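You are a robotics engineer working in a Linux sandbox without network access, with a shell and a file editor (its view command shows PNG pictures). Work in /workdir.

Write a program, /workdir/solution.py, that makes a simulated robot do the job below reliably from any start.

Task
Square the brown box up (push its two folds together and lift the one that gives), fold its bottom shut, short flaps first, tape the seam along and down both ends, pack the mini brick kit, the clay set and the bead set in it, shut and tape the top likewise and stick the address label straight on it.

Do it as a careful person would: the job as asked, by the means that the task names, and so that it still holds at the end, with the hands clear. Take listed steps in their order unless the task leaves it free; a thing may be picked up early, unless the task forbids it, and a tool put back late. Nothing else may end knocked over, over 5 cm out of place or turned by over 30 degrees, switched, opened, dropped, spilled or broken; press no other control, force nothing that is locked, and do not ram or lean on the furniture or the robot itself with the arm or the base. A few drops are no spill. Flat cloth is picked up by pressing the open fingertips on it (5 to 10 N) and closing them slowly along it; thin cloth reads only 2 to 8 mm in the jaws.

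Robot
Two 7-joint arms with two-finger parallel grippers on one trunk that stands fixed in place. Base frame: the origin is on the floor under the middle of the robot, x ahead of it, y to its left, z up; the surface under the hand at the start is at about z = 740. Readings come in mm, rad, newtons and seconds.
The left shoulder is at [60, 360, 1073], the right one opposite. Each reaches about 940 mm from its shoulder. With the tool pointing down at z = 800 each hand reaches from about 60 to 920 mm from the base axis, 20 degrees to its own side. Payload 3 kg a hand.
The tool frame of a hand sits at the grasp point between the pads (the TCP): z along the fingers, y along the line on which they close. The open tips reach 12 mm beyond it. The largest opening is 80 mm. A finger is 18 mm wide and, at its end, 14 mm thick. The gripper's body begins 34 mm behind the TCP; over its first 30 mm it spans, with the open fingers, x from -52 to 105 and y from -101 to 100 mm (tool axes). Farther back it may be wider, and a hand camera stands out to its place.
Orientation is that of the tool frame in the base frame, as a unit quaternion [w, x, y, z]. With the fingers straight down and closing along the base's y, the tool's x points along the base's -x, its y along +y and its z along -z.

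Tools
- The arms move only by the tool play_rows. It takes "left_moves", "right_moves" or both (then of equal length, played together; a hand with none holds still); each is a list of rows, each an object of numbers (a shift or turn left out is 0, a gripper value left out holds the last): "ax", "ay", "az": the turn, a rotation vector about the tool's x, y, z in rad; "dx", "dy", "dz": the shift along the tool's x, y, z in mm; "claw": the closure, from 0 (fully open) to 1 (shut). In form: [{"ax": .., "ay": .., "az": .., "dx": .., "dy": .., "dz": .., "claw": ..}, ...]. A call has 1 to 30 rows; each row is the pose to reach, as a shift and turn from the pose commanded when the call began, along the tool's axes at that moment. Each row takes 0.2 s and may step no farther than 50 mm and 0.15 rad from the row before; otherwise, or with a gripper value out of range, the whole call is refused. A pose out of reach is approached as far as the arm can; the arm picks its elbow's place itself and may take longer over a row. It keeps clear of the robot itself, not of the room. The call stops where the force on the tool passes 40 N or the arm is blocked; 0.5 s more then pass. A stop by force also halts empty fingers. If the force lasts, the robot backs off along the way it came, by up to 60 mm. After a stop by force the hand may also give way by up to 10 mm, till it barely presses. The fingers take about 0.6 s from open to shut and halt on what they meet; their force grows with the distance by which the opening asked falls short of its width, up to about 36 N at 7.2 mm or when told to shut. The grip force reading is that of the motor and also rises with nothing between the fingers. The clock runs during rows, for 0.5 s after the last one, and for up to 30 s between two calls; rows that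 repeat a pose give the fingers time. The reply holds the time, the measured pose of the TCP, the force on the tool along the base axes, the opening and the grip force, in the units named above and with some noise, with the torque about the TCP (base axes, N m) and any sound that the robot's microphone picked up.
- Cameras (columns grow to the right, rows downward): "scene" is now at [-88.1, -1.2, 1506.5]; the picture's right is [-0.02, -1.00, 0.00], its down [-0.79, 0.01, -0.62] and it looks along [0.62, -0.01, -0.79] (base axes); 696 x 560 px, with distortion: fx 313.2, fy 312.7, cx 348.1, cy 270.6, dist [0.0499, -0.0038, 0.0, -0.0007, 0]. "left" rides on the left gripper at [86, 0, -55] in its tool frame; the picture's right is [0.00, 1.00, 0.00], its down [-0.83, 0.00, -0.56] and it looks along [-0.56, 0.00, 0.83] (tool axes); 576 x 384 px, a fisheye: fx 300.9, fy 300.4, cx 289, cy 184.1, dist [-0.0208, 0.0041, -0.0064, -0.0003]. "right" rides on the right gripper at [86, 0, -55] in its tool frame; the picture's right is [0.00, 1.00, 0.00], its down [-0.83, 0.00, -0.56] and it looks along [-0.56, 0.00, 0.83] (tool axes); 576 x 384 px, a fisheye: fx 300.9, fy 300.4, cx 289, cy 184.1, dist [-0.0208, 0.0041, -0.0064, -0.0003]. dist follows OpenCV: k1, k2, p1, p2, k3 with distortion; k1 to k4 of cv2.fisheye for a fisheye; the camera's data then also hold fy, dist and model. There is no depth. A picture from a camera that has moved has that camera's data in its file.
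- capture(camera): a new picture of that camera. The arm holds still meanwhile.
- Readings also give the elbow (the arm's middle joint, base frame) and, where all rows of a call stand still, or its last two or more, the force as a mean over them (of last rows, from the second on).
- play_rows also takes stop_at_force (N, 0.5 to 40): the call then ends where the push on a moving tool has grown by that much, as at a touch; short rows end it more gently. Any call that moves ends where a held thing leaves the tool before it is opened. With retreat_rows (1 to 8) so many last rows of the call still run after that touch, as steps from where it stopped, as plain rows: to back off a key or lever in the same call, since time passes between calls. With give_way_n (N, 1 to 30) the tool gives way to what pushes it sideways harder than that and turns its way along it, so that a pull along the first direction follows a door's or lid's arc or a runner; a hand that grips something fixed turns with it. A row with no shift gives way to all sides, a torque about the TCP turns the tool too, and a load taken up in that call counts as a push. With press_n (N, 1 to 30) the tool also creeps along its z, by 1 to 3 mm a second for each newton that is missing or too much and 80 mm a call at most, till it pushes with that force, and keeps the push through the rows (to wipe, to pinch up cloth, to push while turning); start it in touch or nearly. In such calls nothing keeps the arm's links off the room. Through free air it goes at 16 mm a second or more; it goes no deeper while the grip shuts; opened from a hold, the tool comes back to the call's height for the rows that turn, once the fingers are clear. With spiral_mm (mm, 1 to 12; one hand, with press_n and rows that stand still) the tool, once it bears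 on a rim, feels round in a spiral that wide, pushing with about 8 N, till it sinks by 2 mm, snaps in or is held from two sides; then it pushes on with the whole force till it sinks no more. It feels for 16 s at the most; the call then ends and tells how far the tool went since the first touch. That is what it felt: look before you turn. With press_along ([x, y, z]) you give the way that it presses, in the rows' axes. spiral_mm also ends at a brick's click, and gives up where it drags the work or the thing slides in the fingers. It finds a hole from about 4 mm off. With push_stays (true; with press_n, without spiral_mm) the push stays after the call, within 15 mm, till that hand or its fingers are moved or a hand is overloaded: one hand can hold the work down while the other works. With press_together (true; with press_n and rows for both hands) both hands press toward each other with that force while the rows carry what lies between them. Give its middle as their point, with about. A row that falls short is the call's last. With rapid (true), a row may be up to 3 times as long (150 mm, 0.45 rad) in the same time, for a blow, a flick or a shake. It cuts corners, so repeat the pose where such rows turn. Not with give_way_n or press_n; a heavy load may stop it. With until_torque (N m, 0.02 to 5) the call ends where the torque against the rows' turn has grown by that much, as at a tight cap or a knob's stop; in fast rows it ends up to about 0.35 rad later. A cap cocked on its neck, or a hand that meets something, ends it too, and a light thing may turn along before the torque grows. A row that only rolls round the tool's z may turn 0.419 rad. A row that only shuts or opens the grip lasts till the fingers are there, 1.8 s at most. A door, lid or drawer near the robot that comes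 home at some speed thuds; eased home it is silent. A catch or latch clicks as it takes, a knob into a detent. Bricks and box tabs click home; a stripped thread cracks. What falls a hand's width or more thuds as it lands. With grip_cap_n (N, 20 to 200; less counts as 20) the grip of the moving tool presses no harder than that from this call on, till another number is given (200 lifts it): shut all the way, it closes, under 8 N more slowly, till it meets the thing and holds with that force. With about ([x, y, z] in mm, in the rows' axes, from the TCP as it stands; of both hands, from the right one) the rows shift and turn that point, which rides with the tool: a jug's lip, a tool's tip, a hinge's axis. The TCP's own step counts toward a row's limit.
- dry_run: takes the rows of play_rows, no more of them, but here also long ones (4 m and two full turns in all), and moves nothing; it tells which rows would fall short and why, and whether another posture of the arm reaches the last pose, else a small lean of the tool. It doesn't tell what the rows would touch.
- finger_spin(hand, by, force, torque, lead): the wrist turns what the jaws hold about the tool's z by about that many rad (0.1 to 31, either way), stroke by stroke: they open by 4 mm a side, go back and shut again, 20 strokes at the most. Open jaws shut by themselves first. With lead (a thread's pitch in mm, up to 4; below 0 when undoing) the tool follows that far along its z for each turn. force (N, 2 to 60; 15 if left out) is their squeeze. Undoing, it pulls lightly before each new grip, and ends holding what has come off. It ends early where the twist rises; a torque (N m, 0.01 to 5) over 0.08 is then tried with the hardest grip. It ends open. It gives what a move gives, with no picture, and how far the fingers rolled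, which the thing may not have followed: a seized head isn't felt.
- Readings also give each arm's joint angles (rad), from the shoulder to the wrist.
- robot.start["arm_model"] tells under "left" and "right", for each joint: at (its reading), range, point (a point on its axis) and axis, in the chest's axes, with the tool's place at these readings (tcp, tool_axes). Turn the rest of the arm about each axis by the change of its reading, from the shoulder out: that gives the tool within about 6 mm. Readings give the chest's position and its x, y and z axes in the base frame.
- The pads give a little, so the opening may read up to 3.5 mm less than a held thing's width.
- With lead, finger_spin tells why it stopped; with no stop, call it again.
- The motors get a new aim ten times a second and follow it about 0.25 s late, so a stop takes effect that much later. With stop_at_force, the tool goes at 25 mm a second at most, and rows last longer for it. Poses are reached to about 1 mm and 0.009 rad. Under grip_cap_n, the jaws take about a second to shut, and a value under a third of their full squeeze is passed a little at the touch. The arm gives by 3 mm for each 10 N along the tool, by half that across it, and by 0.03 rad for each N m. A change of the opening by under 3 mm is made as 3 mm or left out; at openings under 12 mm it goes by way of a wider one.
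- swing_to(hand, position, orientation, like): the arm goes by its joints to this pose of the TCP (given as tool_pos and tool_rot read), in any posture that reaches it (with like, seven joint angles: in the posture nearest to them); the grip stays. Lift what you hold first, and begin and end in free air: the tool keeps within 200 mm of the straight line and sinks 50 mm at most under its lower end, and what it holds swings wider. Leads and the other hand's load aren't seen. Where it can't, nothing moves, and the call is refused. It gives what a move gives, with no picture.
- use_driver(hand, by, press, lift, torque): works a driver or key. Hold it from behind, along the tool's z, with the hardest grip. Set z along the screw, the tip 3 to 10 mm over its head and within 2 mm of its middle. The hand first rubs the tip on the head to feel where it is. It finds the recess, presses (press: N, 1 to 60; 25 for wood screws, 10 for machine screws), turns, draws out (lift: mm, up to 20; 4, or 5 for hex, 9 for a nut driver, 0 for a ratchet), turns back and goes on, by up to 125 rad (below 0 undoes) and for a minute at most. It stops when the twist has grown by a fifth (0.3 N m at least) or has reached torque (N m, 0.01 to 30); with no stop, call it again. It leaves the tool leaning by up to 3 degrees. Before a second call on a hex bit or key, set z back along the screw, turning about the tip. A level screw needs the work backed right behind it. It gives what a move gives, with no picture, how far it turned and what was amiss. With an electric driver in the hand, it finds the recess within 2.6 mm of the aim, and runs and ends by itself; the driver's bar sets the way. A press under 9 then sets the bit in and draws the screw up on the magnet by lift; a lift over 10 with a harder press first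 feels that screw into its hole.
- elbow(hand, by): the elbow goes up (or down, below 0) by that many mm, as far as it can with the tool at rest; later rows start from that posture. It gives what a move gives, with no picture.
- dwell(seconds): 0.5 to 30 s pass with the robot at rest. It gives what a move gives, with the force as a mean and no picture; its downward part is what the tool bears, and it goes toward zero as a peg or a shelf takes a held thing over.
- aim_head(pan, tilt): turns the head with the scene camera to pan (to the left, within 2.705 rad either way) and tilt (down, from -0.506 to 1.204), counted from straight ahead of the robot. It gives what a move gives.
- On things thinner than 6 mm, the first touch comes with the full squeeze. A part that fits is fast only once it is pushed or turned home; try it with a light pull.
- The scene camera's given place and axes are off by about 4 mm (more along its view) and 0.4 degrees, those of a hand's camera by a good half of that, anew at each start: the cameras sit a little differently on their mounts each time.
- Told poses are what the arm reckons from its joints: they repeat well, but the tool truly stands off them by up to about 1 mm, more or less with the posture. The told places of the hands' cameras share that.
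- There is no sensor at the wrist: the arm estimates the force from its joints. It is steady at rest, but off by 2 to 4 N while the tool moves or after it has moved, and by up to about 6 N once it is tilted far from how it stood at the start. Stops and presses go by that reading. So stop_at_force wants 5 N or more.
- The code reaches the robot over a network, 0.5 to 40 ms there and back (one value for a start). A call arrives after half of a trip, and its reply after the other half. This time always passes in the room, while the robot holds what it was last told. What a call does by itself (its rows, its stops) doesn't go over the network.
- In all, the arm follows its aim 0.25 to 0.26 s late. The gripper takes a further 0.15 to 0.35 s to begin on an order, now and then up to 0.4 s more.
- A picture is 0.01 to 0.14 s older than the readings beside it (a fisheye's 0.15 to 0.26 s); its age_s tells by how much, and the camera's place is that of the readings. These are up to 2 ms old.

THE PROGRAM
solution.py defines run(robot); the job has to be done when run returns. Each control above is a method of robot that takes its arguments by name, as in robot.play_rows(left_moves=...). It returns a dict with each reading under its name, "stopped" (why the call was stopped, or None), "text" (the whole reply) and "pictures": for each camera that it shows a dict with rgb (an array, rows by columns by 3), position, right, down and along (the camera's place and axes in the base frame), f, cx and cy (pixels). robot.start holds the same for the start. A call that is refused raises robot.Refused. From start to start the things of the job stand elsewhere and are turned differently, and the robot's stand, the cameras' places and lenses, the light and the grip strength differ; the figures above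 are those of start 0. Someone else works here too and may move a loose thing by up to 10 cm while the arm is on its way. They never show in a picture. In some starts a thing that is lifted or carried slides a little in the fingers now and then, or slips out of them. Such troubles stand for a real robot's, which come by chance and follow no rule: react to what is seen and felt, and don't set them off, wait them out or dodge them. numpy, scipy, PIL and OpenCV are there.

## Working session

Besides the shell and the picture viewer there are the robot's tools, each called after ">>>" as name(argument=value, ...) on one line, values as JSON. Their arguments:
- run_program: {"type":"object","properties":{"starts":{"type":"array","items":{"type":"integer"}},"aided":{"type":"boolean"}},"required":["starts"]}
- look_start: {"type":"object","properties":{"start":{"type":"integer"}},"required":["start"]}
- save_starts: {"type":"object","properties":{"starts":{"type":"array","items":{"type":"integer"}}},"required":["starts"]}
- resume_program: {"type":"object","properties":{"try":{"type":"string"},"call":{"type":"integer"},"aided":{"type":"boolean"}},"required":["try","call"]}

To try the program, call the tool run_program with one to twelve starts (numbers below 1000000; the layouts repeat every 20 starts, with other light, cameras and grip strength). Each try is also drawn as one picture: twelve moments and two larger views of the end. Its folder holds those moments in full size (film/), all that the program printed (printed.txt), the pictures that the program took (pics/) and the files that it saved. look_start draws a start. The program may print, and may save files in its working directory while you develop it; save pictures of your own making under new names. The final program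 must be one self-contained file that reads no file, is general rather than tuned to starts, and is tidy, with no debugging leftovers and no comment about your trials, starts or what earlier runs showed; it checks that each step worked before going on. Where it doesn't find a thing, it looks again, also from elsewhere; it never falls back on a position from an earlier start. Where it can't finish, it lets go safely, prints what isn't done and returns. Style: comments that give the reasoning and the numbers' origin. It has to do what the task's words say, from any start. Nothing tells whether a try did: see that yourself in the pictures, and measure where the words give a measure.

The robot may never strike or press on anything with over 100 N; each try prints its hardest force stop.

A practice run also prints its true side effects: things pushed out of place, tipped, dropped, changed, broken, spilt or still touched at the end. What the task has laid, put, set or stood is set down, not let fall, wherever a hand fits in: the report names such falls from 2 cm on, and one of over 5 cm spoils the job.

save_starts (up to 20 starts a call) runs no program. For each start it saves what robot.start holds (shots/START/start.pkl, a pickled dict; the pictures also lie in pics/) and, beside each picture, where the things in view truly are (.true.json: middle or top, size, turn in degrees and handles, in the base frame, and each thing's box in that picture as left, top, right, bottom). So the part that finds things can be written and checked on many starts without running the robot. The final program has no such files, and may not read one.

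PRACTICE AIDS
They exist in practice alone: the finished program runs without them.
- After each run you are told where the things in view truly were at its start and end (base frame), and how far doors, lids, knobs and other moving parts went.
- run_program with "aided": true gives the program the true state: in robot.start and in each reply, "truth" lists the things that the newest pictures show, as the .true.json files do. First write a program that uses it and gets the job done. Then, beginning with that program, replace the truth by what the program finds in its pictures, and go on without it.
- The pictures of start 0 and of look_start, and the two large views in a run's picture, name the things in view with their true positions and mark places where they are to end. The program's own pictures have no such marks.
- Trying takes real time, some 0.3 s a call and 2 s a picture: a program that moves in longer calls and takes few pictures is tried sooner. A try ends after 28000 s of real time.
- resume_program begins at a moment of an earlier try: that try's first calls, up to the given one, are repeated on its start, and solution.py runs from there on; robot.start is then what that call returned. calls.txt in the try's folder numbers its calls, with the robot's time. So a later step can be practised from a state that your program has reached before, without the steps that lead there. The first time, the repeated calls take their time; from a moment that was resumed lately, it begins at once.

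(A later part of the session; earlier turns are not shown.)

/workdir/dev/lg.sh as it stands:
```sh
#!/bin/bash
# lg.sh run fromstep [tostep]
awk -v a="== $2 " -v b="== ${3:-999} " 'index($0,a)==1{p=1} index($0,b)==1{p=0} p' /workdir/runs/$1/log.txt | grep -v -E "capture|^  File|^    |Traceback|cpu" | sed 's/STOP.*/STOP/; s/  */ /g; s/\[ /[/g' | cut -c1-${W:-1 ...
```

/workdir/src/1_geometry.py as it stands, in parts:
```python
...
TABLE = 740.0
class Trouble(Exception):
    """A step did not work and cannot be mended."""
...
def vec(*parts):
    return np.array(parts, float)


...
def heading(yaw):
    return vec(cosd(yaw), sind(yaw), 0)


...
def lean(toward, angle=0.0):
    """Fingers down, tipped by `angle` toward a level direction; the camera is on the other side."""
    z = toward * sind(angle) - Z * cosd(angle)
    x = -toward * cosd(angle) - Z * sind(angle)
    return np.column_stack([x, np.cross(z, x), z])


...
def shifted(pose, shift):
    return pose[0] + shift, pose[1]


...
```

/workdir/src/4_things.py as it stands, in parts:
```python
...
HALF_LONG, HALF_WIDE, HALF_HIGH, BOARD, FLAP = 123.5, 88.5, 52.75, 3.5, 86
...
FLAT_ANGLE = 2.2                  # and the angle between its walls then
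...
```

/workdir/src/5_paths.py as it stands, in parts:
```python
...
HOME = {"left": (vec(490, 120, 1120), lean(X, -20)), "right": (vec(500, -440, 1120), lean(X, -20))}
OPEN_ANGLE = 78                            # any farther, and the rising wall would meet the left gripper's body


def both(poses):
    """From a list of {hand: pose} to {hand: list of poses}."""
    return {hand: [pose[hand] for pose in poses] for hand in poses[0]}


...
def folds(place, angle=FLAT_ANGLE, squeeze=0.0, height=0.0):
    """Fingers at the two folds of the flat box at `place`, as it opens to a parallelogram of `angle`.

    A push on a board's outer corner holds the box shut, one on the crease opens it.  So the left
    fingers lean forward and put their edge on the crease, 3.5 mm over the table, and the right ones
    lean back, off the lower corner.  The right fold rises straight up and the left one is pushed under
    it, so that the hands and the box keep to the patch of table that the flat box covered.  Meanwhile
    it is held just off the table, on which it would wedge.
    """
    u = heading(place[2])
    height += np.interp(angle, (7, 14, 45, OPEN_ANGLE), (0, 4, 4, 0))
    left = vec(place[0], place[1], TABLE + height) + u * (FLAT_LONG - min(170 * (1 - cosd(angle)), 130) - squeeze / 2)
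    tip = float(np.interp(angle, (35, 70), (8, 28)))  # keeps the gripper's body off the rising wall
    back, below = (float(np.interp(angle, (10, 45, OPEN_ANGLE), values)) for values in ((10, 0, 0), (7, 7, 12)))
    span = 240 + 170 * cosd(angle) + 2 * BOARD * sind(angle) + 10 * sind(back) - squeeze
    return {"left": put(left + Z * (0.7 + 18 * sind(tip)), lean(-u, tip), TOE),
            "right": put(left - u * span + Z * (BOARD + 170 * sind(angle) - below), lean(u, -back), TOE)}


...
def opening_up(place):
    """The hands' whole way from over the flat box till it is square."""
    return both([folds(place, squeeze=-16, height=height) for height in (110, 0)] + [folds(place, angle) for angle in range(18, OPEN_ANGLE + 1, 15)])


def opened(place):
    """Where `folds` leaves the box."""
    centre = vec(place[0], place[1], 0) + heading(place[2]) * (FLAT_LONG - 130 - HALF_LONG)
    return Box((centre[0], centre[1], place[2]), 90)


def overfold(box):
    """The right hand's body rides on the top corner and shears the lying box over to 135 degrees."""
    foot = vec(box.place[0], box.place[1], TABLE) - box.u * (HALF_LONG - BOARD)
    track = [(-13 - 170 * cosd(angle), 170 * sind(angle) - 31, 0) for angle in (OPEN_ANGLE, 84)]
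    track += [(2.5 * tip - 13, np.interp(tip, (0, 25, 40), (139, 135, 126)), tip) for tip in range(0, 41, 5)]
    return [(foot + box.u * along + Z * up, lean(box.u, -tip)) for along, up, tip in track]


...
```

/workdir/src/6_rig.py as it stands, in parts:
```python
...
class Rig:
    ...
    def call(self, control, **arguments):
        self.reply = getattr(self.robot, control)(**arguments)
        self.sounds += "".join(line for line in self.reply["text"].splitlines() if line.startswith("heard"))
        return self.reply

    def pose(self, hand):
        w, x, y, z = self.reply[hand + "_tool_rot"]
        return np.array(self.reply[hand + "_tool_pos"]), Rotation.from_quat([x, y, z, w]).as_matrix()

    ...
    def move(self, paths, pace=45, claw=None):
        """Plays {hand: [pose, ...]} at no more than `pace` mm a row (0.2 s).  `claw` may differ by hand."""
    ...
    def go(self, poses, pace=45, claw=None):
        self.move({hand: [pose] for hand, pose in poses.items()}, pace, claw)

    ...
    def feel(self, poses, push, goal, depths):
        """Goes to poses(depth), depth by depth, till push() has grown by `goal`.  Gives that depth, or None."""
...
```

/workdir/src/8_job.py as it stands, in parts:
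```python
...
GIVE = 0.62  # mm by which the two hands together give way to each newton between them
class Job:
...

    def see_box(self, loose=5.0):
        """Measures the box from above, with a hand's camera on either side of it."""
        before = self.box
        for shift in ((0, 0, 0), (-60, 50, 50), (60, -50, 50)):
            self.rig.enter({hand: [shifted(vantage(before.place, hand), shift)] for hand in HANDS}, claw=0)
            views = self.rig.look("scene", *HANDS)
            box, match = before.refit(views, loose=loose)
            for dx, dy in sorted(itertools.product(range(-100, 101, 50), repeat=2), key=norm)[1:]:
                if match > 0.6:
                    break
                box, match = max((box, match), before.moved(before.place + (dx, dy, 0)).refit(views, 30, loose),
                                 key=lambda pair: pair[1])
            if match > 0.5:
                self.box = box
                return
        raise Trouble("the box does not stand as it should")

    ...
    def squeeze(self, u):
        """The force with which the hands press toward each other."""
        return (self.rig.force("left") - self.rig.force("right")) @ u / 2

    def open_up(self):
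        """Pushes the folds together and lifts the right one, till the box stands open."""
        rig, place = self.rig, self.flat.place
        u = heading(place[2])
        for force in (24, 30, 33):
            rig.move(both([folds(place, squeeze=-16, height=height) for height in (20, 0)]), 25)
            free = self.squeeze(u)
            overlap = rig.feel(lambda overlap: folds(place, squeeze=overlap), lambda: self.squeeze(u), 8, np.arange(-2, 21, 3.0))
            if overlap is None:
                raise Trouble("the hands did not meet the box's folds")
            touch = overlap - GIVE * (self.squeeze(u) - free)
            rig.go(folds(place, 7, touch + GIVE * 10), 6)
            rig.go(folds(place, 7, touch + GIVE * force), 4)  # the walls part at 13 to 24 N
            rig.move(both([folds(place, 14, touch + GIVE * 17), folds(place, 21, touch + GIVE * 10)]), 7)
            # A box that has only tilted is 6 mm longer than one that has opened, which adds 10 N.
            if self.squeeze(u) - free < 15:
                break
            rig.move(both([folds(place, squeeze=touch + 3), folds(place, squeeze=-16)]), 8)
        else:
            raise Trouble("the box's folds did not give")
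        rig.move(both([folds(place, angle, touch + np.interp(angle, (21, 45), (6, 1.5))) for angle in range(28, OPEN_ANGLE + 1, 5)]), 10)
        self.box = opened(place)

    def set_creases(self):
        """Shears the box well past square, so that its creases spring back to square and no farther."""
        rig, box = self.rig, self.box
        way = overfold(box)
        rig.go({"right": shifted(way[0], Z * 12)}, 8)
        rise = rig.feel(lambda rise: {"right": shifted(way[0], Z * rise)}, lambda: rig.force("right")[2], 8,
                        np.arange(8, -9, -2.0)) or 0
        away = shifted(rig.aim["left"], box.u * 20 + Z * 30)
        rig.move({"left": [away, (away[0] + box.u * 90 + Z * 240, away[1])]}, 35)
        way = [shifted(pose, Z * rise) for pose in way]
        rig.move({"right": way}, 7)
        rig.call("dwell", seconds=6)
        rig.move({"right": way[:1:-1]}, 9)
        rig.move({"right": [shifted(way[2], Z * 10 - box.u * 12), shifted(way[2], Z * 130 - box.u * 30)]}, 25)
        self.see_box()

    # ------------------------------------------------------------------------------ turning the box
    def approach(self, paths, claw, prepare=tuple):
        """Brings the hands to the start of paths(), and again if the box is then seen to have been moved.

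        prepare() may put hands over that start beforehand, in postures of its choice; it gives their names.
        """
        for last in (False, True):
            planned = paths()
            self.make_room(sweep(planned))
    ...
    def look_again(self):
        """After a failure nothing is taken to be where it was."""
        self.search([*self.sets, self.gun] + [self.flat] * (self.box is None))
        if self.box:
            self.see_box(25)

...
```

>>> run_program(starts=[22,24,27,38], aided=true)

```text
start 22: the program ran to its end; ended at 109 s after 87 calls; force stops 0; side effects: none; picture: runs/041_start22/film.png
truly, at the start (base frame, mm): brown box middle [465.0, -77.0, 742.0], turned -67.0 degrees; mini brick kit middle [387.0, 266.0, 760.0], turned -78.0 degrees; brown box inside top [424.0, -94.0, 828.0], turned -67.0 degrees; clay set middle [476.0, 159.0, 760.0], turned 91.0 degrees; bead set middle [718.0, -201.0, 757.0], turned 91.0 degrees; address label middle [573.0, 281.0, 815.0], turned -93.0 degrees; brown box back top flap middle [617.0, -198.0, 752.0], turned to 0.0 degrees (shut 90.0, open 0.0); brown box back wall middle [531.0, -234.0, 752.0], turned to 178.0 degrees (shut 90.0, open 0.0); brown box back bottom flap middle [444.0, -270.0, 752.0], turned to 0.0 degrees (shut 90.0, open 0.0); label feeder middle [598.0, 280.0, 777.0], turned -93.0 degrees; red tape gun middle [535.0, -435.0, 769.0], turned 13.0 degrees; brown box front top flap middle [552.0, -41.0, 742.0], turned to 0.0 degrees (shut 90.0, open 0.0); brown box left top flap middle [534.0, -10.0, 749.0], turned to 0.0 degrees (shut 90.0, open 0.0); brown box left wall middle [451.0, -45.0, 749.0], turned to 2.0 degrees (shut 90.0,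 open 0.0); brown box front bottom flap middle [379.0, -113.0, 742.0], turned to 0.0 degrees (shut 90.0, open 0.0); brown box left bottom flap middle [369.0, -80.0, 749.0], turned to 0.0 degrees (shut 90.0, open 0.0)
truly, at the end (base frame, mm): brown box middle [468.0, -85.0, 742.0], turned -67.0 degrees; mini brick kit middle [387.0, 266.0, 760.0], turned -78.0 degrees; brown box inside top [427.0, -103.0, 828.0], turned -67.0 degrees; clay set middle [595.0, 123.0, 760.0], turned 120.0 degrees; bead set middle [718.0, -201.0, 757.0], turned 91.0 degrees; address label middle [573.0, 281.0, 815.0], turned -93.0 degrees; brown box left top flap middle [534.0, -10.0, 782.0], turned to 0.0 degrees (shut 90.0, open 0.0); red tape gun middle [535.0, -435.0, 769.0], turned 13.0 degrees; brown box left wall middle [451.0, -45.0, 782.0], turned to 25.3 degrees (shut 90.0, open 0.0); brown box back wall middle [528.0, -227.0, 818.0], turned to 154.7 degrees (shut 90.0, open 0.0); brown box back bottom flap middle [441.0, -263.0, 818.0], turned to 0.0 degrees (shut 90.0, open 0.0); brown box back top flap middle [614.0, -191.0, 818.0], turned to 0.0 degrees (shut 90.0, open 0.0); brown box right wall middle [545.0, -268.0, 778.0], turned to 25.3 degrees (shut 90.0, open 0.0)
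truly, parts that move: brown box back top flap turns from 90 (shut) to 0 (open) degrees: 0 at the start, 0 to 0 on the way, 0 at the end; brown box back wall turns from 90 (shut) to 0 (open) degrees: 178 at the start, 100.2 to 178 on the way, 154.7 at the end; brown box back bottom flap turns from 90 (shut) to 0 (open) degrees: 0 at the start, 0 to 0 on the way, 0 at the end; brown box front top flap turns from 90 (shut) to 0 (open) degrees: 0 at the start, 0 to 0.2 on the way, 0.2 at the end; brown box left top flap turns from 90 (shut) to 0 (open) degrees: 0 at the start, 0 to 0 on the way, 0 at the end; brown box left wall turns from 90 (shut) to 0 (open) degrees: 2 at the start, 2 to 79.8 on the way, 25.3 at the end; brown box front bottom flap turns from 90 (shut) to 0 (open) degrees: 0 at the start, 0 to 0.1 on the way, 0.1 at the end; brown box left bottom flap turns from 90 (shut) to 0 (open) degrees: 0 at the start, 0 to 0 on the way, 0 at the end
[3 set_creases call 87] Trouble('the box does not stand as it should')

start 24: the program ran to its end; ended at 74 s after 60 calls; force stops 0; side effects: none; picture: runs/041_start24/film.png
truly, at the start (base frame, mm): brown box middle [492.0, -159.0, 742.0], turned -87.0 degrees; mini brick kit middle [485.0, 158.0, 760.0], turned -93.0 degrees; brown box inside top [448.0, -161.0, 828.0], turned -87.0 degrees; clay set middle [589.0, 257.0, 760.0], turned 79.0 degrees; bead set middle [775.0, -167.0, 757.0], turned -148.0 degrees; address label middle [647.0, 70.0, 815.0], turned -76.0 degrees; brown box back top flap middle [594.0, -324.0, 752.0], turned to 0.0 degrees (shut 90.0, open 0.0); label feeder middle [672.0, 76.0, 777.0], turned -76.0 degrees; brown box back wall middle [500.0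, -329.0, 752.0], turned to 178.0 degrees (shut 90.0, open 0.0); brown box front top flap middle [586.0, -155.0, 742.0], turned to 0.0 degrees (shut 90.0, open 0.0); brown box left top flap middle [580.0, -120.0, 749.0], turned to 0.0 degrees (shut 90.0, open 0.0); brown box left wall middle [490.0, -124.0, 749.0], turned to 2.0 degrees (shut 90.0, open 0.0); brown box back bottom flap middle [407.0, -334.0, 752.0], turned to 0.0 degrees (shut 90.0, open 0.0); brown box front bottom flap middle [398.0, -164.0, 742.0], turned to 0.0 degrees (shut 90.0, open 0.0); brown box left bottom flap middle [401.0, -129.0, 749.0], turned to 0.0 degrees (shut 90.0, open 0.0); red tape gun middle [679.0, -551.0, 769.0], turned 14.0 degrees
truly, at the end (base frame, mm): brown box middle [494.0, -207.0, 742.0], turned -86.0 degrees; mini brick kit middle [485.0, 158.0, 760.0], turned -93.0 degrees; brown box inside top [450.0, -210.0, 828.0], turned -86.0 degrees; clay set middle [589.0, 257.0, 760.0], turned 79.0 degrees; bead set middle [775.0, -167.0, 757.0], turned -148.0 degrees; address label middle [647.0, 70.0, 815.0], turned -76.0 degrees; brown box back top flap middle [599.0, -356.0, 813.0], turned to 0.1 degrees (shut 90.0, open 0.0); brown box left wall middle [491.0, -165.0, 779.0], turned to 23.2 degrees (shut 90.0, open 0.0); brown box back wall middle [505.0, -363.0, 813.0], turned to 156.8 degrees (shut 90.0, open 0.0); red tape gun middle [679.0, -551.0, 769.0], turned 14.0 degrees; brown box left top flap middle [581.0, -158.0, 779.0], turned to 0.0 degrees (shut 90.0, open 0.0); brown box left bottom flap middle [401.0, -171.0, 779.0], turned to 0.0 degrees (shut 90.0, open 0.0); brown box right top flap middle [598.0, -399.0, 775.0], turned to -0.0 degrees (shut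 90.0, open 0.0); brown box right wall middle [508.0, -406.0, 776.0], turned to 23.2 degrees (shut 90.0, open 0.0)
truly, parts that move: brown box back top flap turns from 90 (shut) to 0 (open) degrees: 0 at the start, 0 to 0.1 on the way, 0.1 at the end; brown box back wall turns from 90 (shut) to 0 (open) degrees: 178 at the start, 100.6 to 178 on the way, 156.8 at the end; brown box front top flap turns from 90 (shut) to 0 (open) degrees: 0 at the start, 0 to 0.3 on the way, 0.2 at the end; brown box left top flap turns from 90 (shut) to 0 (open) degrees: 0 at the start, 0 to 0 on the way, 0 at the end; brown box left wall turns from 90 (shut) to 0 (open) degrees: 2 at the start, 2 to 79.4 on the way, 23.2 at the end; brown box back bottom flap turns from 90 (shut) to 0 (open) degrees: 0 at the start, 0 to 0 on the way, 0 at the end; brown box front bottom flap turns from 90 (shut) to 0 (open) degrees: 0 at the start, 0 to 0.2 on the way, 0.1 at the end; brown box left bottom flap turns from 90 (shut) to 0 (open) degrees: 0 at the start, 0 to 0 on the way, 0 at the end
[3 set_creases call 60] Trouble('the box does not stand as it should')

start 27: the program ran to its end; ended at 13 s after 12 calls; force stops 1, the hardest at 40 N; side effects: none; picture: runs/041_start27/film.png
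truly, at the start (base frame, mm): brown box middle [470.0, -155.0, 742.0], turned -90.0 degrees; mini brick kit middle [314.0, 197.0, 760.0], turned 87.0 degrees; brown box inside top [425.0, -155.0, 828.0], turned -90.0 degrees; clay set middle [426.0, 196.0, 760.0], turned -67.0 degrees; bead set middle [692.0, -53.0, 757.0], turned 8.0 degrees; address label middle [570.0, 120.0, 815.0], turned -90.0 degrees; label feeder middle [596.0, 120.0, 777.0], turned -90.0 degrees; brown box back top flap middle [564.0, -325.0, 752.0], turned to 0.0 degrees (shut 90.0, open 0.0); brown box front top flap middle [564.0, -155.0, 742.0], turned to 0.0 degrees (shut 90.0, open 0.0); brown box left top flap middle [560.0, -120.0, 749.0], turned to 0.0 degrees (shut 90.0, open 0.0); brown box back wall middle [470.0, -325.0, 752.0], turned to 178.0 degrees (shut 90.0, open 0.0); brown box left wall middle [470.0, -120.0, 749.0], turned to 2.0 degrees (shut 90.0, open 0.0); brown box back bottom flap middle [376.0, -325.0, 752.0], turned to 0.0 degrees (shut 90.0, open 0.0); brown box left bottom flap middle [380.0, -120.0, 749.0], turned to 0.0 degrees (shut 90.0, open 0.0); box leaflet middle [869.0, -260.0, 873.0], turned -90.0 degrees; brown box front bottom flap middle [376.0, -155.0, 742.0], turned to 0.0 degrees (shut 90.0, open 0.0)
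truly, at the end (base frame, mm): brown box middle [470.0, -155.0, 742.0], turned -90.0 degrees; mini brick kit middle [314.0, 197.0, 760.0], turned 87.0 degrees; brown box inside top [425.0, -155.0, 828.0], turned -90.0 degrees; clay set middle [426.0, 196.0, 760.0], turned -67.0 degrees; bead set middle [692.0, -53.0, 757.0], turned 8.0 degrees; address label middle [570.0, 120.0, 815.0], turned -90.0 degrees; brown box right wall middle [470.0, -360.0, 745.0], turned to 2.0 degrees (shut 90.0, open 0.0); brown box left wall middle [470.0, -120.0, 749.0], turned to 2.0 degrees (shut 90.0, open 0.0); brown box right top flap middle [560.0, -360.0, 745.0], turned to -0.0 degrees (shut 90.0, open 0.0); brown box back wall middle [470.0, -325.0, 752.0], turned to 178.0 degrees (shut 90.0, open 0.0); brown box right bottom flap middle [380.0, -360.0, 745.0], turned to -0.0 degrees (shut 90.0, open 0.0); red tape gun middle [479.0, -596.0, 769.0], turned 10.0 degrees; brown box left bottom flap middle [380.0, -120.0, 749.0], turned to 0.0 degrees (shut 90.0, open 0.0); brown box left top flap middle [560.0, -120.0, 749.0], turned to 0.0 degrees (shut 90.0, open 0.0); brown box back top flap middle [564.0, -325.0, 752.0], turned to 0.0 degrees (shut 90.0, open 0.0); brown box back bottom flap middle [376.0, -325.0, 752.0], turned to 0.0 degrees (shut 90.0, open 0.0)
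truly, parts that move: brown box back top flap turns from 90 (shut) to 0 (open) degrees: 0 at the start, 0 to 0 on the way, 0 at the end; brown box front top flap turns from 90 (shut) to 0 (open) degrees: 0 at the start, 0 to 0 on the way, 0 at the end; brown box left top flap turns from 90 (shut) to 0 (open) degrees: 0 at the start, 0 to 0 on the way, 0 at the end; brown box back wall turns from 90 (shut) to 0 (open) degrees: 178 at the start, 178 to 178 on the way, 178 at the end; brown box left wall turns from 90 (shut) to 0 (open) degrees: 2 at the start, 2 to 2 on the way, 2 at the end; brown box back bottom flap turns from 90 (shut) to 0 (open) degrees: 0 at the start, 0 to 0 on the way, 0 at the end; brown box left bottom flap turns from 90 (shut) to 0 (open) degrees: 0 at the start, 0 to 0 on the way, 0 at the end; brown box front bottom flap turns from 90 (shut) to 0 (open) degrees: 0 at the start, 0 to 0 on the way, 0 at the end
[2 open_up call 12] Stopped('stopped in row 5 (left hand): the force on the tool passed its limit at 40 N (the readings are from after the stop); the commanded pose is now the measured one')

start 38: the program ran to its end; ended at 44 s after 49 calls; force stops 1, the hardest at 40 N; side effects: none; picture: runs/041_start38/film.png
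truly, at the start (base frame, mm): brown box middle [394.0, -231.0, 742.0], turned -86.0 degrees; mini brick kit middle [315.0, 156.0, 760.0], turned -86.0 degrees; brown box inside top [349.0, -234.0, 828.0], turned -86.0 degrees; clay set middle [414.0, 227.0, 760.0], turned 109.0 degrees; bead set middle [642.0, -90.0, 757.0], turned 178.0 degrees; address label middle [437.0, 12.0, 815.0], turned -104.0 degrees; label feeder middle [463.0, 6.0, 777.0], turned -104.0 degrees; brown box back top flap middle [499.0, -394.0, 752.0], turned to 0.0 degrees (shut 90.0, open 0.0); brown box back wall middle [405.0, -400.0, 752.0], turned to 178.0 degrees (shut 90.0, open 0.0); brown box front top flap middle [487.0, -224.0, 742.0], turned to 0.0 degrees (shut 90.0, open 0.0); red tape gun middle [463.0, -612.0, 769.0], turned 25.0 degrees; brown box left top flap middle [481.0, -190.0, 749.0], turned to 0.0 degrees (shut 90.0, open 0.0); brown box back bottom flap middle [312.0, -406.0, 752.0], turned to 0.0 degrees (shut 90.0, open 0.0); brown box left wall middle [391.0, -196.0, 749.0], turned to 2.0 degrees (shut 90.0, open 0.0); box leaflet middle [841.0, -155.0, 873.0], turned -95.0 degrees; brown box front bottom flap middle [300.0, -237.0, 742.0], turned to 0.0 degrees (shut 90.0, open 0.0)
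truly, at the end (base frame, mm): brown box middle [341.0, -222.0, 742.0], turned -70.0 degrees; mini brick kit middle [315.0, 156.0, 760.0], turned -86.0 degrees; brown box inside top [299.0, -237.0, 828.0], turned -70.0 degrees; clay set middle [414.0, 227.0, 760.0], turned 109.0 degrees; bead set middle [642.0, -90.0, 757.0], turned 178.0 degrees; address label middle [437.0, 12.0, 815.0], turned -104.0 degrees; red tape gun middle [463.0, -612.0, 769.0], turned 25.0 degrees; brown box right wall middle [410.0, -415.0, 745.0], turned to 2.0 degrees (shut 90.0, open 0.0); brown box left wall middle [329.0, -189.0, 749.0], turned to 2.0 degrees (shut 90.0, open 0.0); brown box right bottom flap middle [326.0, -445.0, 745.0], turned to 0.0 degrees (shut 90.0, open 0.0); brown box back wall middle [398.0, -382.0, 752.0], turned to 178.0 degrees (shut 90.0, open 0.0); brown box left bottom flap middle [244.0, -219.0, 749.0], turned to 0.0 degrees (shut 90.0, open 0.0); brown box right top flap middle [495.0, -384.0, 745.0], turned to -0.0 degrees (shut 90.0, open 0.0); brown box left top flap middle [413.0, -158.0, 749.0], turned to 0.0 degrees (shut 90.0, open 0.0); brown box back bottom flap middle [310.0, -413.0, 752.0], turned to 0.0 degrees (shut 90.0, open 0.0); brown box back top flap middle [487.0, -350.0, 752.0], turned to 0.0 degrees (shut 90.0, open 0.0)
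truly, parts that move: brown box back top flap turns from 90 (shut) to 0 (open) degrees: 0 at the start, 0 to 0 on the way, 0 at the end; brown box back wall turns from 90 (shut) to 0 (open) degrees: 178 at the start, 178 to 178 on the way, 178 at the end; brown box front top flap turns from 90 (shut) to 0 (open) degrees: 0 at the start, 0 to 0 on the way, 0 at the end; brown box left top flap turns from 90 (shut) to 0 (open) degrees: 0 at the start, 0 to 0 on the way, 0 at the end; brown box back bottom flap turns from 90 (shut) to 0 (open) degrees: 0 at the start, 0 to 0 on the way, 0 at the end; brown box left wall turns from 90 (shut) to 0 (open) degrees: 2 at the start, 2 to 2 on the way, 2 at the end; brown box front bottom flap turns from 90 (shut) to 0 (open) degrees: 0 at the start, 0 to 0.1 on the way, 0.1 at the end; brown box left bottom flap turns from 90 (shut) to 0 (open) degrees: 0 at the start, 0 to 0 on the way, 0 at the end
[2 open_up call 49] Stopped('stopped in row 5 (left hand): the force on the tool passed its limit at 40 N (the readings are from after the stop); the commanded pose is now the measured one')
```

```bash
cd /workdir; for r in 041_start27 041_start38; do W=150 dev/lg.sh $r 0 | grep -v "^$" | tail -22 | sed 's/b0,0,0,0 t0,0,0,0//; s/ b[0?,]* t[0?,]*//'; done; W=140 dev/lg.sh 041_start24 0 | sed 's/ b[0?,-]* t[0?,-]*//' | grep -v refit | head -70
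```

```text
== 0 survey (call 0, 0s)
 #1 1s survey aim_head box[470 -155 742] y-90 w2 
 #2 3s rise L[558 153 1130] F[2 -1 -3] w80 R[566 -222 1130] F[-1 0 0] w80 
 #3 5s enter L[490 120 1130] F[1 -1 -1] w80 R[500 -441 1130] F[0 3 2] w80 
 find brown box: [471.4 -238.9 90.2] (0.1s) err [1.4 1.1 0.2]
 find brick kit: [309.9 195.9 86.9] (0.1s) err [-4.1 -1.1 -0.1]
 find clay set: [425.8 195.7 114. ] (0.0s) err [-0.2 -0.3 1. ]
 find bead set: [693. -49.2 8. ] (0.0s) err [1. 3.8 -0. ]
 find tape gun: [483. -590.2 10.7] (0.0s) err [4. 5.8 0.7]
 find address label: [570.7 119.6 180.5] (0.0s) err [0.7 -0.4 0.5]
 find leaflet: [777.4 -257.3 2. ] (0.0s) err [0.4 2.7 2. ]
== 1 reach_folds (call 6, 5s)
 #7 9s enter L[470 -16 1130] F[0 0 -2] w48 R[472 -461 1130] F[-2 1 1] w48 
 #8 11s reach_folds L[471 -16 853] F[1 -1 -1] w48 R[472 -461 857] F[-1 0 0] w48 
 find brown box: [470.1 -236.3 90.5] (0.1s) err [0.1 3.7 0.5]
== 2 open_up (call 11, 11s)
 #12 13s open_up L[468 -13 754] F[0 -1 0] w48 R[472 -458 756] F[0 0 0] w48 gap305(19, 8) ql[0.6 0.6 0.2 2.2 0.1 0.2 -0.9] qr[0.1 0.4 -0.3 2.6 -0.4 0.1
<run_path>.Stopped: stopped in row 5 (left hand): the force on the tool passed its limit at 40 N (the readings are from after the stop); the commanded
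== end (call 12, 13s)
 #25 24s enter L[387 -203 1130] F[0 0 0] w64 R[403 -427 1130] F[0 -1 -2] w64 
 #26 26s slide L[388 -207 862] F[-1 0 1] w64 R[403 -428 862] F[-1 1 0] w64 
 find brown box: [397.8 -315. 93.7] (0.1s) err [-2.1 0.8 -0.3]
 #30 27s slide L[390 -205 774] F[0 -1 1] w64 R[405 -425 774] F[0 0 1] w64 
 #31 28s feel L[390 -205 768] F[-1 0 1] w64 R[405 -425 768] F[-1 0 0] w64 T[0.2 -0.4 -0.2] 
 #32 29s feel L[390 -205 766] F[-1 0 1] w64 R[405 -425 766] F[-1 0 -2] w64 T[0.2 -0.6 -0.2] 
 #33 29s feel L[390 -205 765] F[0 0 1] w64 R[405 -425 765] F[-1 1 -1] w64 T[0. -0.6 -0.2] 
 #34 30s feel L[390 -205 764] F[-1 0 2] w64 R[405 -425 765] F[-1 -1 2] w64 box[394 -231 743] y-86 w2 
 #35 31s feel L[390 -205 764] F[-1 1 5] w64 R[405 -425 765] F[-1 -2 8] w64 
 #36 32s feel L[390 -205 764] F[-1 2 7] w64 R[405 -425 765] F[-2 -2 11] w64 
 #37 32s feel L[390 -205 764] F[-2 3 10] w64 R[405 -425 765] F[-3 -2 16] w64 
 #38 35s slide L[330 -199 763] F[2 2 8] w64 R[405 -406 765] F[3 -5 20] w64 box[341 -222 742] y-70 w2 
 #39 36s slide L[328 -198 862] F[0 0 -1] w64 R[402 -406 862] F[0 1 -2] w64 
 find brown box: [367.2 -301.3 109.7] (0.1s) err [-2.9 0.5 -0.3]
 #43 38s rise L[329 -198 1130] F[0 -1 -1] w64 R[403 -406 1130] F[-2 -1 0] w64 
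 #44 40s enter L[292 -91 1130] F[-1 -1 2] w48 R[442 -510 1131] F[-1 0 0] w48 
 #45 42s reach_folds L[292 -91 854] F[-1 0 0] w48 R[442 -510 857] F[1 1 -1] w48 
 find brown box: [365.7 -301.1 110.1] (0.1s) err [-4.4 0.7 0.1]
== 2 open_up (call 48, 42s)
 #49 44s open_up L[289 -91 754] F[0 1 1] w48 R[442 -510 756] F[-1 -1 -2] w48 gap201(15, 1) ql[0.9 0.5 0.1 2.4 -0.4 0.1 0.2] qr[1.3 -1.3 -1.9 2.6 -1.9 
<run_path>.Stopped: stopped in row 5 (left hand): the force on the tool passed its limit at 40 N (the readings are from after the stop); the commanded
== end (call 49, 44s)
== 0 survey (call 0, 0s)
 #1 1s survey aim_head box[492 -159 742] y-87 w2 
 #2 2s rise L[574 137 1130] F[3 -1 0] w80 R[596 -255 1131] F[1 1 -1] w80 
 #3 5s enter L[491 120 1130] F[2 -2 2] w80 T[0.4 0.3 -0.1] R[500 -440 1130] F[1 1 0] w80 
 find brown box: [495.7 -246.7 93.2] (0.0s) err [-0.8 -2.8 0.2]
 find brick kit: [484.4 158. 87.9] (0.0s) err [-0.6 0. 0.9]
 find clay set: [588.6 259.3 81.1] (0.0s) err [-0.4 2.3 2.1]
 find bead set: NO (0.0s)
 find tape gun: [681.3 -551.2 15.1] (0.2s) err [2.3 -0.2 1.1]
 find address label: NO (0.0s)
 find leaflet: NO (0.0s)
 #7 8s enter L[401 189 1160] F[0 -2 2] w80 R[411 -371 1160] F[-1 2 0] w80 
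 find bead set: [778.9 -169.9 32.9] (0.0s) err [3.9 -2.9 0.9]
 find address label: NO (0.1s)
 find leaflet: NO (0.0s)
 #11 11s enter L[548 67 1160] F[2 -2 1] w80 R[590 -509 1161] F[0 0 0] w80 
 find address label: NO (0.0s)
 find leaflet: NO (0.0s)
 #15 13s enter L[550 248 1130] F[1 -2 2] w80 R[560 -311 1130] F[-1 1 2] w80 
 find address label: NO (0.0s)
 find leaflet: NO (0.0s)
 #19 16s enter L[431 -9 1130] F[1 -2 -1] w80 R[441 -569 1130] F[0 0 0] w80 
 find address label: [647. 70.2 196. ] (0.1s) err [0. 0.2 2. ]
 find leaflet: NO (0.0s)
== 1 reach_folds (call 22, 16s)
 #23 21s enter L[484 -24 1130] F[0 -3 1] w48 R[508 -468 1130] F[2 0 0] w48 box[492 -159 742] y-87 w2 
 #24 23s reach_folds L[483 -24 854] F[1 -2 2] w48 T[0.5 0.2 0. ] R[508 -468 857] F[1 1 1] w48 
 find brown box: [499.6 -239.7 94.1] (0.2s) err [3.2 4.2 1.1]
== 2 open_up (call 27, 23s)
 #28 25s open_up L[483 -17 753] F[2 -2 2] w48 R[515 -461 756] F[0 2 0] w48 
 #29 26s feel L[484 -24 754] F[2 -2 0] w48 R[514 -454 757] F[0 0 0] w48 box[491 -156 742] y-87 w2 
 #30 26s feel L[485 -26 754] F[0 1 0] w48 R[515 -454 757] F[0 -2 0] w48 
 #31 27s feel L[484 -26 754] F[0 2 0] w48 R[515 -453 757] F[2 -5 -1] w48 
 #32 28s feel L[485 -26 754] F[-1 8 1] w48 R[515 -453 757] F[2 -8 -1] w48 
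 #33 29s open_up L[485 -27 754] F[0 8 0] w48 R[515 -454 771] F[2 -8 0] w48 box[491 -158 746] y-87 w2 
 #34 30s open_up L[485 -28 754] F[-2 18 3] w48 T[0.2 0.3 -0.5] R[515 -453 771] F[3 -18 1] w48 box[491 -158 742] y-87 w7 
 #35 32s open_up L[485 -37 757] F[1 5 -2] w48 T[0.3 0.3 -0.3] R[515 -455 815] F[2 -6 0] w48 box[491 -167 747] y-87 w18 
 #36 36s open_up L[494 -152 755] F[0 0 -2] w48 R[515 -455 910] F[0 -1 0] w48 box[500 -287 745] y-87 w79 
== 3 set_creases (call 36, 36s)
 #37 38s set_creases R[515 -456 888] F[0 -2 2] w48 box[501 -287 745] y-86 w79 
 #38 38s feel R[516 -457 886] F[0 -2 7] w48 
 #39 39s feel R[516 -457 886] F[-1 -3 9] w48 T[0.1 -0.5 0.1] 
 #40 40s feel R[516 -458 886] F[-1 -4 14] w48 T[0.2 -0.6 0.1] 
 #41 42s set_creases L[486 -42 1025] F[0 -2 -2] w48 box[494 -207 742] y-86 w23 
 #42 47s set_creases R[505 -322 870] F[0 -2 -1] w48 
 #43 54s set_creases dwell 
 #44 58s set_creases R[513 -421 883] F[0 1 0] w48 
 #45 60s set_creases R[514 -451 1013] F[1 0 0] w48 
 #46 61s rise L[485 -43 1130] F[0 -1 0] w48 R[515 -451 1131] F[0 0 -1] w48 
 #47 64s enter L[515 -30 1130] F[1 -3 1] w80 R[540 -528 1130] F[0 1 1] w80 
 #51 67s enter L[479 2 1180] F[1 -1 1] w80 R[479 -478 1181] F[-1 2 0] w80 
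 #55 70s enter R[582 -572 1180] F[0 0 -1] w80 
 #56 73s swing swing_to L[493 -18 1180] F[2 -1 1] w80 ql[0.7 0.2 -0. 1.5 0.2 1.7 0.6] 
 #57 74s enter L[493 -18 1180] F[2 -1 1] w80 R[582 -572 1180] F[0 0 0] w80 
<run_path>.Trouble: the box does not stand as it should

== end (call 60, 74s)
```

```bash
cd /workdir; for r in 021_start7 024_start7 024_start0; do echo $r; W=140 dev/lg.sh $r 2 4 | sed 's/ b[0?,-]* t[0?,-]*//' | grep -v refit | tail -n +7 | head -18; done; grep -n -A22 "^def folds" runs/024_start7/solution.py | tail -12;  grep -n -A8 "^def overfold" runs/024_start7/solution.py; grep -n -A14 "def set_creases" runs/024_start7/solution.py; grep -n "OPEN_ANGLE =" runs/02[1-4]*/solution.py
```

```text
021_start7
 #17 18s feel L[468 -25 754] F[-1 0 0] w48 R[470 -454 754] F[-2 -2 0] w48 
 #18 19s feel L[467 -26 754] F[0 1 1] w48 R[470 -453 754] F[-1 -2 0] w48 
 #19 20s feel L[467 -26 754] F[0 2 1] w48 R[470 -453 754] F[0 -2 0] w48 
 #20 20s feel L[467 -26 754] F[-1 3 0] w48 R[470 -453 754] F[0 -6 0] w48 
 #21 21s feel L[467 -26 754] F[-2 7 2] w48 R[470 -453 754] F[-1 -8 -1] w48 
 #22 22s feel L[468 -26 754] F[-2 10 3] w48 R[470 -453 754] F[-1 -11 -1] w48 box[470 -154 742] y-90 w2 
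 #23 24s open_up L[468 -23 754] F[-2 9 2] w48 R[469 -444 820] F[0 -10 0] w48 box[470 -150 761] y-90 w2 
 #24 25s open_up L[468 -22 754] F[-2 10 3] w48 R[470 -444 820] F[0 -13 0] w48 
 #25 26s open_up L[468 -21 754] F[-1 12 2] w48 R[470 -442 820] F[0 -16 0] w48 box[470 -149 761] y-90 w2 
 #26 26s open_up L[468 -21 754] F[-2 14 3] w48 R[470 -442 820] F[-1 -19 1] w48 box[470 -148 761] y-90 w2 
 #27 27s open_up L[468 -20 754] F[-1 15 3] w48 R[470 -441 820] F[-1 -22 2] w48 box[470 -147 761] y-90 w2 
 #28 28s open_up L[468 -19 754] F[-2 18 5] w48 R[470 -440 820] F[-1 -25 3] w48 box[470 -146 761] y-90 w2 
 #29 28s open_up L[468 -18 754] F[-2 20 6] w48 R[470 -439 820] F[-2 -29 4] w48 box[470 -145 761] y-90 w2 
 #30 29s open_up L[468 -16 754] F[-2 22 6] w48 R[470 -438 821] F[-2 -30 4] w48 box[471 -144 761] y-90 w2 
 #31 30s open_up L[469 -16 754] F[-2 23 6] w48 R[470 -437 821] F[-2 -34 5] w48 box[471 -143 761] y-90 w2 
 #32 32s open_up L[469 -53 753] F[0 1 1] w48 R[470 -466 860] F[-1 -3 0] w48 STOP
<run_path>.Stopped: stopped in row 10 (left hand): the force on the tool passed its limit at 45 N (the readings are from after the stop); th

024_start7
 #17 16s open_up L[470 -26 753] F[-1 9 2] w48 R[470 -453 771] F[-1 -9 -1] w48 box[470 -156 746] y-90 w2 
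 #18 17s open_up L[470 -26 753] F[-2 18 5] w48 R[470 -452 771] F[0 -20 1] w48 box[470 -156 742] y-90 w7 
 #19 19s open_up L[470 -35 753] F[0 10 4] w48 R[471 -454 810] F[0 -9 0] w48 box[470 -165 744] y-90 w18 
 #20 20s open_up L[469 -36 753] F[-5 5 5] w48 R[470 -456 816] F[-1 -4 1] w48 STOP
<run_path>.Stopped: stopped in row 2 (left hand): the force on the tool passed its limit at 40 N (the readings are from after the stop); the

== end (call 20, 20s)
024_start0
 #37 40s open_up L[476 -29 754] F[-2 12 3] w48 R[470 -456 770] F[-1 -9 -1] w48 box[471 -159 746] y-91 w2 
 #38 41s open_up L[476 -29 754] F[-2 22 6] w48 R[470 -456 770] F[-1 -19 0] w48 box[471 -159 742] y-91 w7 
 #39 43s open_up L[476 -40 754] F[-1 11 1] w48 R[470 -457 811] F[1 -6 -1] w48 box[471 -170 742] y-91 w20 
 #40 44s open_up L[476 -49 754] F[-1 5 -1] w48 R[470 -460 831] F[1 -3 1] w48 STOP
<run_path>.Stopped: stopped in row 4 (left hand): the force on the tool passed its limit at 40 N (the readings are from after the stop); the

== end (call 40, 44s)
615-    back, below = (float(np.interp(angle, (10, 45, 90), values)) for values in ((10, 0, 0), (7, 7, 12)))
616-    span = 240 + 170 * cosd(angle) + 2 * BOARD * sind(angle) + 10 * sind(back) - squeeze
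617-    return {"left": put(left + Z * (0.7 + 18 * sind(tip)), lean(-u, tip), TOE),
618-            "right": put(left - u * span + Z * (BOARD + 170 * sind(angle) - below), lean(u, -back), TOE)}
619-
620-
621-def on_flat(place, height):
622-    """Both hands' fingertips over the flat box's walls, to slide it by."""
623-    u = heading(place[2])
624-    return {hand: put(vec(place[0], place[1], TABLE + 10 + height) + s * u * 110, lean(-s * u), 12 * Z)
625-            for hand, s in SIDES.items()}
626-
639:def overfold(box):
640-    """The right hand's body rides on the top corner and shears the lying box over to 135 degrees."""
641-    foot = vec(box.place[0], box.place[1], TABLE) - box.u * (HALF_LONG - BOARD)
642-    return [(foot + box.u * (2.5 * tip - 13) + Z * float(np.interp(tip, (0, 25, 40), (139, 135, 126))), lean(box.u, -tip))
643-            for tip in range(0, 41, 5)]
644-
645-
646-class Carry:
647-    """The box between the fingertips of both hands, on its way from one place and tilt to another.
1338:    def set_creases(self):
1339-        """Shears the box well past square, so that its creases spring back to square and no farther."""
1340-        rig, box = self.rig, self.box
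1341-        way = overfold(box)
1342-        rig.go({"right": shifted(way[0], Z * 12)}, 8)
1343-        rise = rig.feel(lambda rise: {"right": shifted(way[0], Z * rise)}, lambda: rig.force("right")[2], 8,
1344-                        np.arange(8, -9, -2.0)) or 0
1345-        away = shifted(rig.aim["left"], box.u * 20 + Z * 30)
1346-        rig.move({"left": [away, (away[0] + box.u * 90 + Z * 240, away[1])]}, 35)
1347-        way = [shifted(pose, Z * rise) for pose in way]
1348-        rig.move({"right": way}, 7)
1349-        rig.call("dwell", seconds=6)
1350-        rig.move({"right": way[::-1]}, 9)
1351-        rig.move({"right": [shifted(way[0], Z * 10 - box.u * 12), shifted(way[0], Z * 130 - box.u * 30)]}, 25)
1352-        self.see_box("scene", *HANDS)
```

```bash
cd /workdir; for r in runs/0{22,23,25,26}_start7; do echo $r; grep -E "set_creases|open_up|feel" $r/log.txt | head -20 | sed 's/  */ /g; s/ b[0?,-]* t[0?,-]*//' | cut -c1-130 | tail -11; done; W=140 dev/lg.sh 041_start22 0 | sed 's/ b[0?,-]* t[0?,-]*//' | grep -E "find|== |set_cr|open_up" | head -60
```

```text
runs/022_start7
runs/023_start7
runs/025_start7
 #21 26s set_creases R[ 470 -421 892] F[-1 -5 2] w48 box[ 469 -319 744] y-90 w103 
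 #22 27s feel R[ 470 -422 888] F[-1 -4 0] w48 box[ 469 -320 744] y-90 w104 
 #23 27s feel R[ 470 -421 886] F[-1 -3 2] w48 box[ 469 -321 744] y-90 w105 
 #24 28s feel R[ 470 -421 884] F[-1 -3 1] w48 
 #25 29s feel R[ 470 -421 882] F[-1 -3 1] w48 box[ 469 -322 744] y-90 w106 
 #26 30s feel R[ 470 -421 880] F[ 0 -4 2] w48 
 #27 30s feel R[ 470 -422 878] F[ 0 -6 2] w48 
 #28 31s feel R[ 470 -421 876] F[ 0 -4 3] w48 box[ 469 -323 744] y-90 w107 
 #29 32s feel R[ 470 -421 873] F[-1 -6 2] w48 box[ 469 -324 745] y-90 w108 
 #30 32s feel R[ 470 -422 872] F[-2 -4 1] w48 
 #31 35s set_creases L[ 469 -43 1025] F[1 0 3] w48 box[ 469 -263 742] y-90 w84 
runs/026_start7
== 0 survey (call 0, 0s)
 find brown box: NO (0.0s)
 find brick kit: [389. 269.8 101.7] (0.1s) err [2. 3.8 -0.3]
 find clay set: [476.6 160.1 89.7] (0.0s) err [0.6 1.1 -1.3]
 find bead set: [720.1 -198.3 91.8] (0.0s) err [2.1 2.7 0.8]
 find tape gun: [537.8 -434.5 13.8] (0.2s) err [2.8 0.5 0.8]
 find address label: [574.5 283.1 176.9] (0.0s) err [1.5 2.1 -0.1]
 find leaflet: NO (0.0s)
 find brown box: [499.2 -156.2 113. ] (0.1s) err [1. -0.9 -0. ]
 find leaflet: NO (0.0s)
== 1 reach_folds (call 10, 8s)
 find clay set: [477.2 154.8 91.3] (0.0s) err [1.2 -4.2 0.3]
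 find brown box: [497. -154.5 112.4] (0.2s) err [-1.2 0.8 -0.6]
 find brown box: [485.6 -127.3 112.8] (0.2s) err [-0.6 1. -0.2]
 find brown box: [486.4 -125.4 112.7] (0.1s) err [0.2 2.9 -0.3]
== 2 open_up (call 50, 55s)
 #51 57s open_up L[400 81 754] F[2 0 -2] w48 R[572 -331 756] F[2 0 0] w48 box[453 -50 742] y-67 w2 
 #56 61s open_up L[404 72 753] F[-2 7 -3] w48 R[568 -323 771] F[4 -7 -4] w48 box[453 -49 746] y-67 w2 
 #57 62s open_up L[404 71 754] F[-5 17 1] w48 T[0.4 -0. -0.2] R[568 -323 771] F[7 -16 -1] w48 box[454 -49 742] y-67 w7 
 #58 64s open_up L[408 62 757] F[-1 6 -4] w48 R[569 -324 815] F[2 -8 -2] w48 box[458 -59 746] y-67 w20 
 #59 68s open_up L[453 -45 756] F[3 2 -4] w48 R[569 -324 910] F[3 -3 -1] w48 box[504 -169 746] y-67 w80 
== 3 set_creases (call 59, 68s)
 #60 69s set_creases R[572 -329 902] F[0 -12 30] w49 T[0.1 1.2 0.4] box[504 -169 746] y-67 w78 
 #70 79s set_creases L[410 56 1025] F[1 -1 -2] w48 R[572 -328 878] F[0 -8 22] w48 T[0.4 0.8 0.5] box[504 -169 742] y-67 w76
 #71 84s set_creases R[518 -201 866] F[2 -1 -2] w48 box[468 -85 742] y-67 w25 
 #72 90s set_creases dwell 
 #73 94s set_creases R[557 -293 879] F[0 -2 -2] w48 
 #74 96s set_creases R[567 -322 1009] F[2 -2 -2] w48 
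== end (call 87, 109s)
```

```bash
cd /workdir; python - <<'E'
p='src/5_paths.py'; s=open(p).read()
s=s.replace("OPEN_ANGLE = 78                            # any farther, and the rising wall would meet the left gripper's body\n","")
s=s.replace("np.interp(angle, (7, 14, 45, OPEN_ANGLE), (0, 4, 4, 0))","np.interp(angle, (7, 14, 45, 80), (0, 4, 4, 0))")
s=s.replace("(10, 45, OPEN_ANGLE), values)","(10, 45, 90), values)")
s=s.replace("range(18, OPEN_ANGLE + 1, 15)])","range(15, 91, 15)])")
s=s.replace('''it is held just off the table, on which it would wedge.
''','''it is held just off the table, on which it would wedge.  From 80 degrees on, the left wall leans on that
    gripper's body instead of its fingers, so that the box is past upright (about 103 degrees) at `angle` 90.
''')
a=s.index("def overfold"); b=s.index("class Carry")
s=s[:a]+'''def overfold(box, sunk=0.0):
    """The right hand's body rides on the top wall and shears the lying box over to 135 degrees.

    It begins `sunk` mm lower than the top of the square box, as the walls already lean.
    """
    foot = vec(box.place[0], box.place[1], TABLE) - box.u * (HALF_LONG - BOARD)
    heights = np.interp(range(0, 41, 5), (0, 25, 40), (139 - sunk, 135, 126))
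    return [(foot + box.u * (2.5 * tip - 13) + Z * up, lean(box.u, -tip)) for tip, up in zip(range(0, 41, 5), heights)]


'''+s[b:]
open(p,'w').write(s)
p='src/8_job.py'; s=open(p).read()
a=s.index("    def open_up"); b=s.index("    # ------------------------------------------------------------------------------ turning the box")
s=s[:a]+'''    def open_up(self):
        """Pushes the folds together and lifts the right one, till the box stands open."""
        rig, place = self.rig, self.flat.place
        u, level = heading(place[2]), 0.0

        def hands(angle, overlap, height=0.0):
            return folds(place, angle, overlap, level + height)

        # The crease is only 3.5 mm over the table, so the table's own height is felt first.
        rig.move(both([hands(FLAT_ANGLE, -20, height) for height in (25, 6)]), 25)
        rig.feel(lambda height: {"left": hands(FLAT_ANGLE, -20, height)["left"]}, lambda: rig.force("left")[2], 5,
                 np.arange(2.5, -6, -1.5))
        level = rig.pose("left")[0][2] + 0.8 - hands(FLAT_ANGLE, -20)["left"][0][2]
        for force in (24, 30, 33):
            rig.go(hands(FLAT_ANGLE, -16), 3)
            free = self.squeeze(u)
            overlap = rig.feel(lambda overlap: hands(FLAT_ANGLE, overlap), lambda: self.squeeze(u), 8, np.arange(-2, 21, 3.0))
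            if overlap is None:
                raise Trouble("the hands did not meet the box's folds")
            touch = overlap - GIVE * (self.squeeze(u) - free)
            rig.go(hands(7, touch + GIVE * 10), 6)
            rig.go(hands(7, touch + GIVE * force), 4)  # the walls part at 13 to 24 N
            rig.move(both([hands(14, touch + GIVE * 17), hands(21, touch + GIVE * 10)]), 7)
            # A box that has only tilted is 6 mm longer than one that has opened, which adds 10 N.
            if self.squeeze(u) - free < 15:
                break
            rig.move(both([hands(7, touch + 3), hands(FLAT_ANGLE, touch + 3, 2)]), 8)
        else:
            raise Trouble("the box's folds did not give")
        rig.move(both([hands(angle, touch + np.interp(angle, (21, 45), (6, 1.5))) for angle in range(25, 91, 5)]), 10)

    def set_creases(self):
        """Shears the box well past square, so that its creases spring back to square and no farther."""
        rig, box = self.rig, opened(self.flat.place)
        rig.go({"right": overfold(box, -8)[0]}, 8)
        sunk = rig.feel(lambda sunk: {"right": overfold(box, sunk)[0]}, lambda: rig.force("right")[2], 8, np.arange(-4, 19, 2.0))
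        away = shifted(rig.aim["left"], box.u * 30 + Z * 15)
        rig.move({"left": [away, shifted(away, box.u * 80 + Z * 255)]}, 35)
        rig.move({"right": overfold(box, sunk or 0)}, 7)
        rig.call("dwell", seconds=6)
        way = overfold(box)
        rig.move({"right": way[::-1]}, 9)
        rig.move({"right": [shifted(way[0], Z * 10 - box.u * 12), shifted(way[0], Z * 130 - box.u * 30)]}, 25)
        self.see_box(box)

'''+s[b:]
s=s.replace('''    def see_box(self, loose=5.0):
        """Measures the box from above, with a hand's camera on either side of it."""
        before = self.box
''','''    def see_box(self, before=None, loose=5.0):
        """Measures the box from above, with a hand's camera on either side of it.  `before` is what to expect."""
        before = before or self.box
''').replace("self.see_box(25)","self.see_box(loose=25)")
open(p,'w').write(s)
E
cat dev/v2.py; cat dev/v1.py
```

```text
exec(open('/workdir/dev/rec.py').read())
TN={'brown box': 'brown box', 'brick kit': 'mini brick kit', 'tape gun': 'red tape gun', 'leaflet': 'box leaflet'}
exec(H[H.index('def true_place'):H.index('RECORD =')])
def mk(n): return Label() if n=='address label' else Leaflet() if n=='leaflet' else set_of(n) if n in SETS else Thing(n,'red',GUN_RED,GUN_BODY) if n=='tape gun' else Job.__init__ and Thing("brown box", "brown", [brick((-FLAT_LONG, FLAT_LONG), (-FLAT_WIDE, FLAT_WIDE), (0, 9))])
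for run in sys.argv[2:]:
    r=Rec(run); seen=set(); print('==',run)
    for a in r.R:
        if a[0]=='refit' and 'b' in sys.argv[1] and tuple(a[2]) not in seen:
            seen.add(tuple(a[2])); box=thaw(a[1]); t=true_box(a[5])
            if t is None: continue
            vs=[r.view(n) for n in a[2]]; b,m=box.refit(vs,*a[3],**a[4])[:2]; e=b.place-t; e[2]=wrap(e[2],180); e0=box.place-t; e0[2]=wrap(e0[2],180)
            print(a[2][0],box.tilt,'prior',e0,'err',e,round(m,2),'skew %.1f'%b.skew,[int(v.eye[2]) for v in vs])
        if a[0]=='find' and 'f' in sys.argv[1]:
            t=mk(a[1]); t.place=a[2]; ok=t.find([r.view(n) for n in a[3]]); k=TN.get(a[1],a[1])
            e=t.place-true_place(k,a[4][k]) if ok and k in a[4] else None
            if e is not None: e[2]=wrap(e[2],180)
            print(a[3],a[1],ok,e)
exec(open('/workdir/dev/rec.py').read())
r=Rec(sys.argv[1]); ims=[]; seen=set()
for a in r.R:
    if a[0]=='refit' and tuple(a[2]) not in seen and (len(sys.argv)<3 or a[2][0] in eval(sys.argv[2])):
        seen.add(tuple(a[2])); box=thaw(a[1]); t=true_box(a[5]); vs=[r.view(n) for n in a[2]]; b,m=box.refit(vs,*a[3],**a[4]); print(a[2],box.place,b.place,t,round(m,2))
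        for v in vs: ims.append(show(v,[Box(t,box.tilt,box.flaps).parts()],v.mask('brown'))[40:520,100:740])
cv2.imwrite('/workdir/m.png',tile(ims,3))
```

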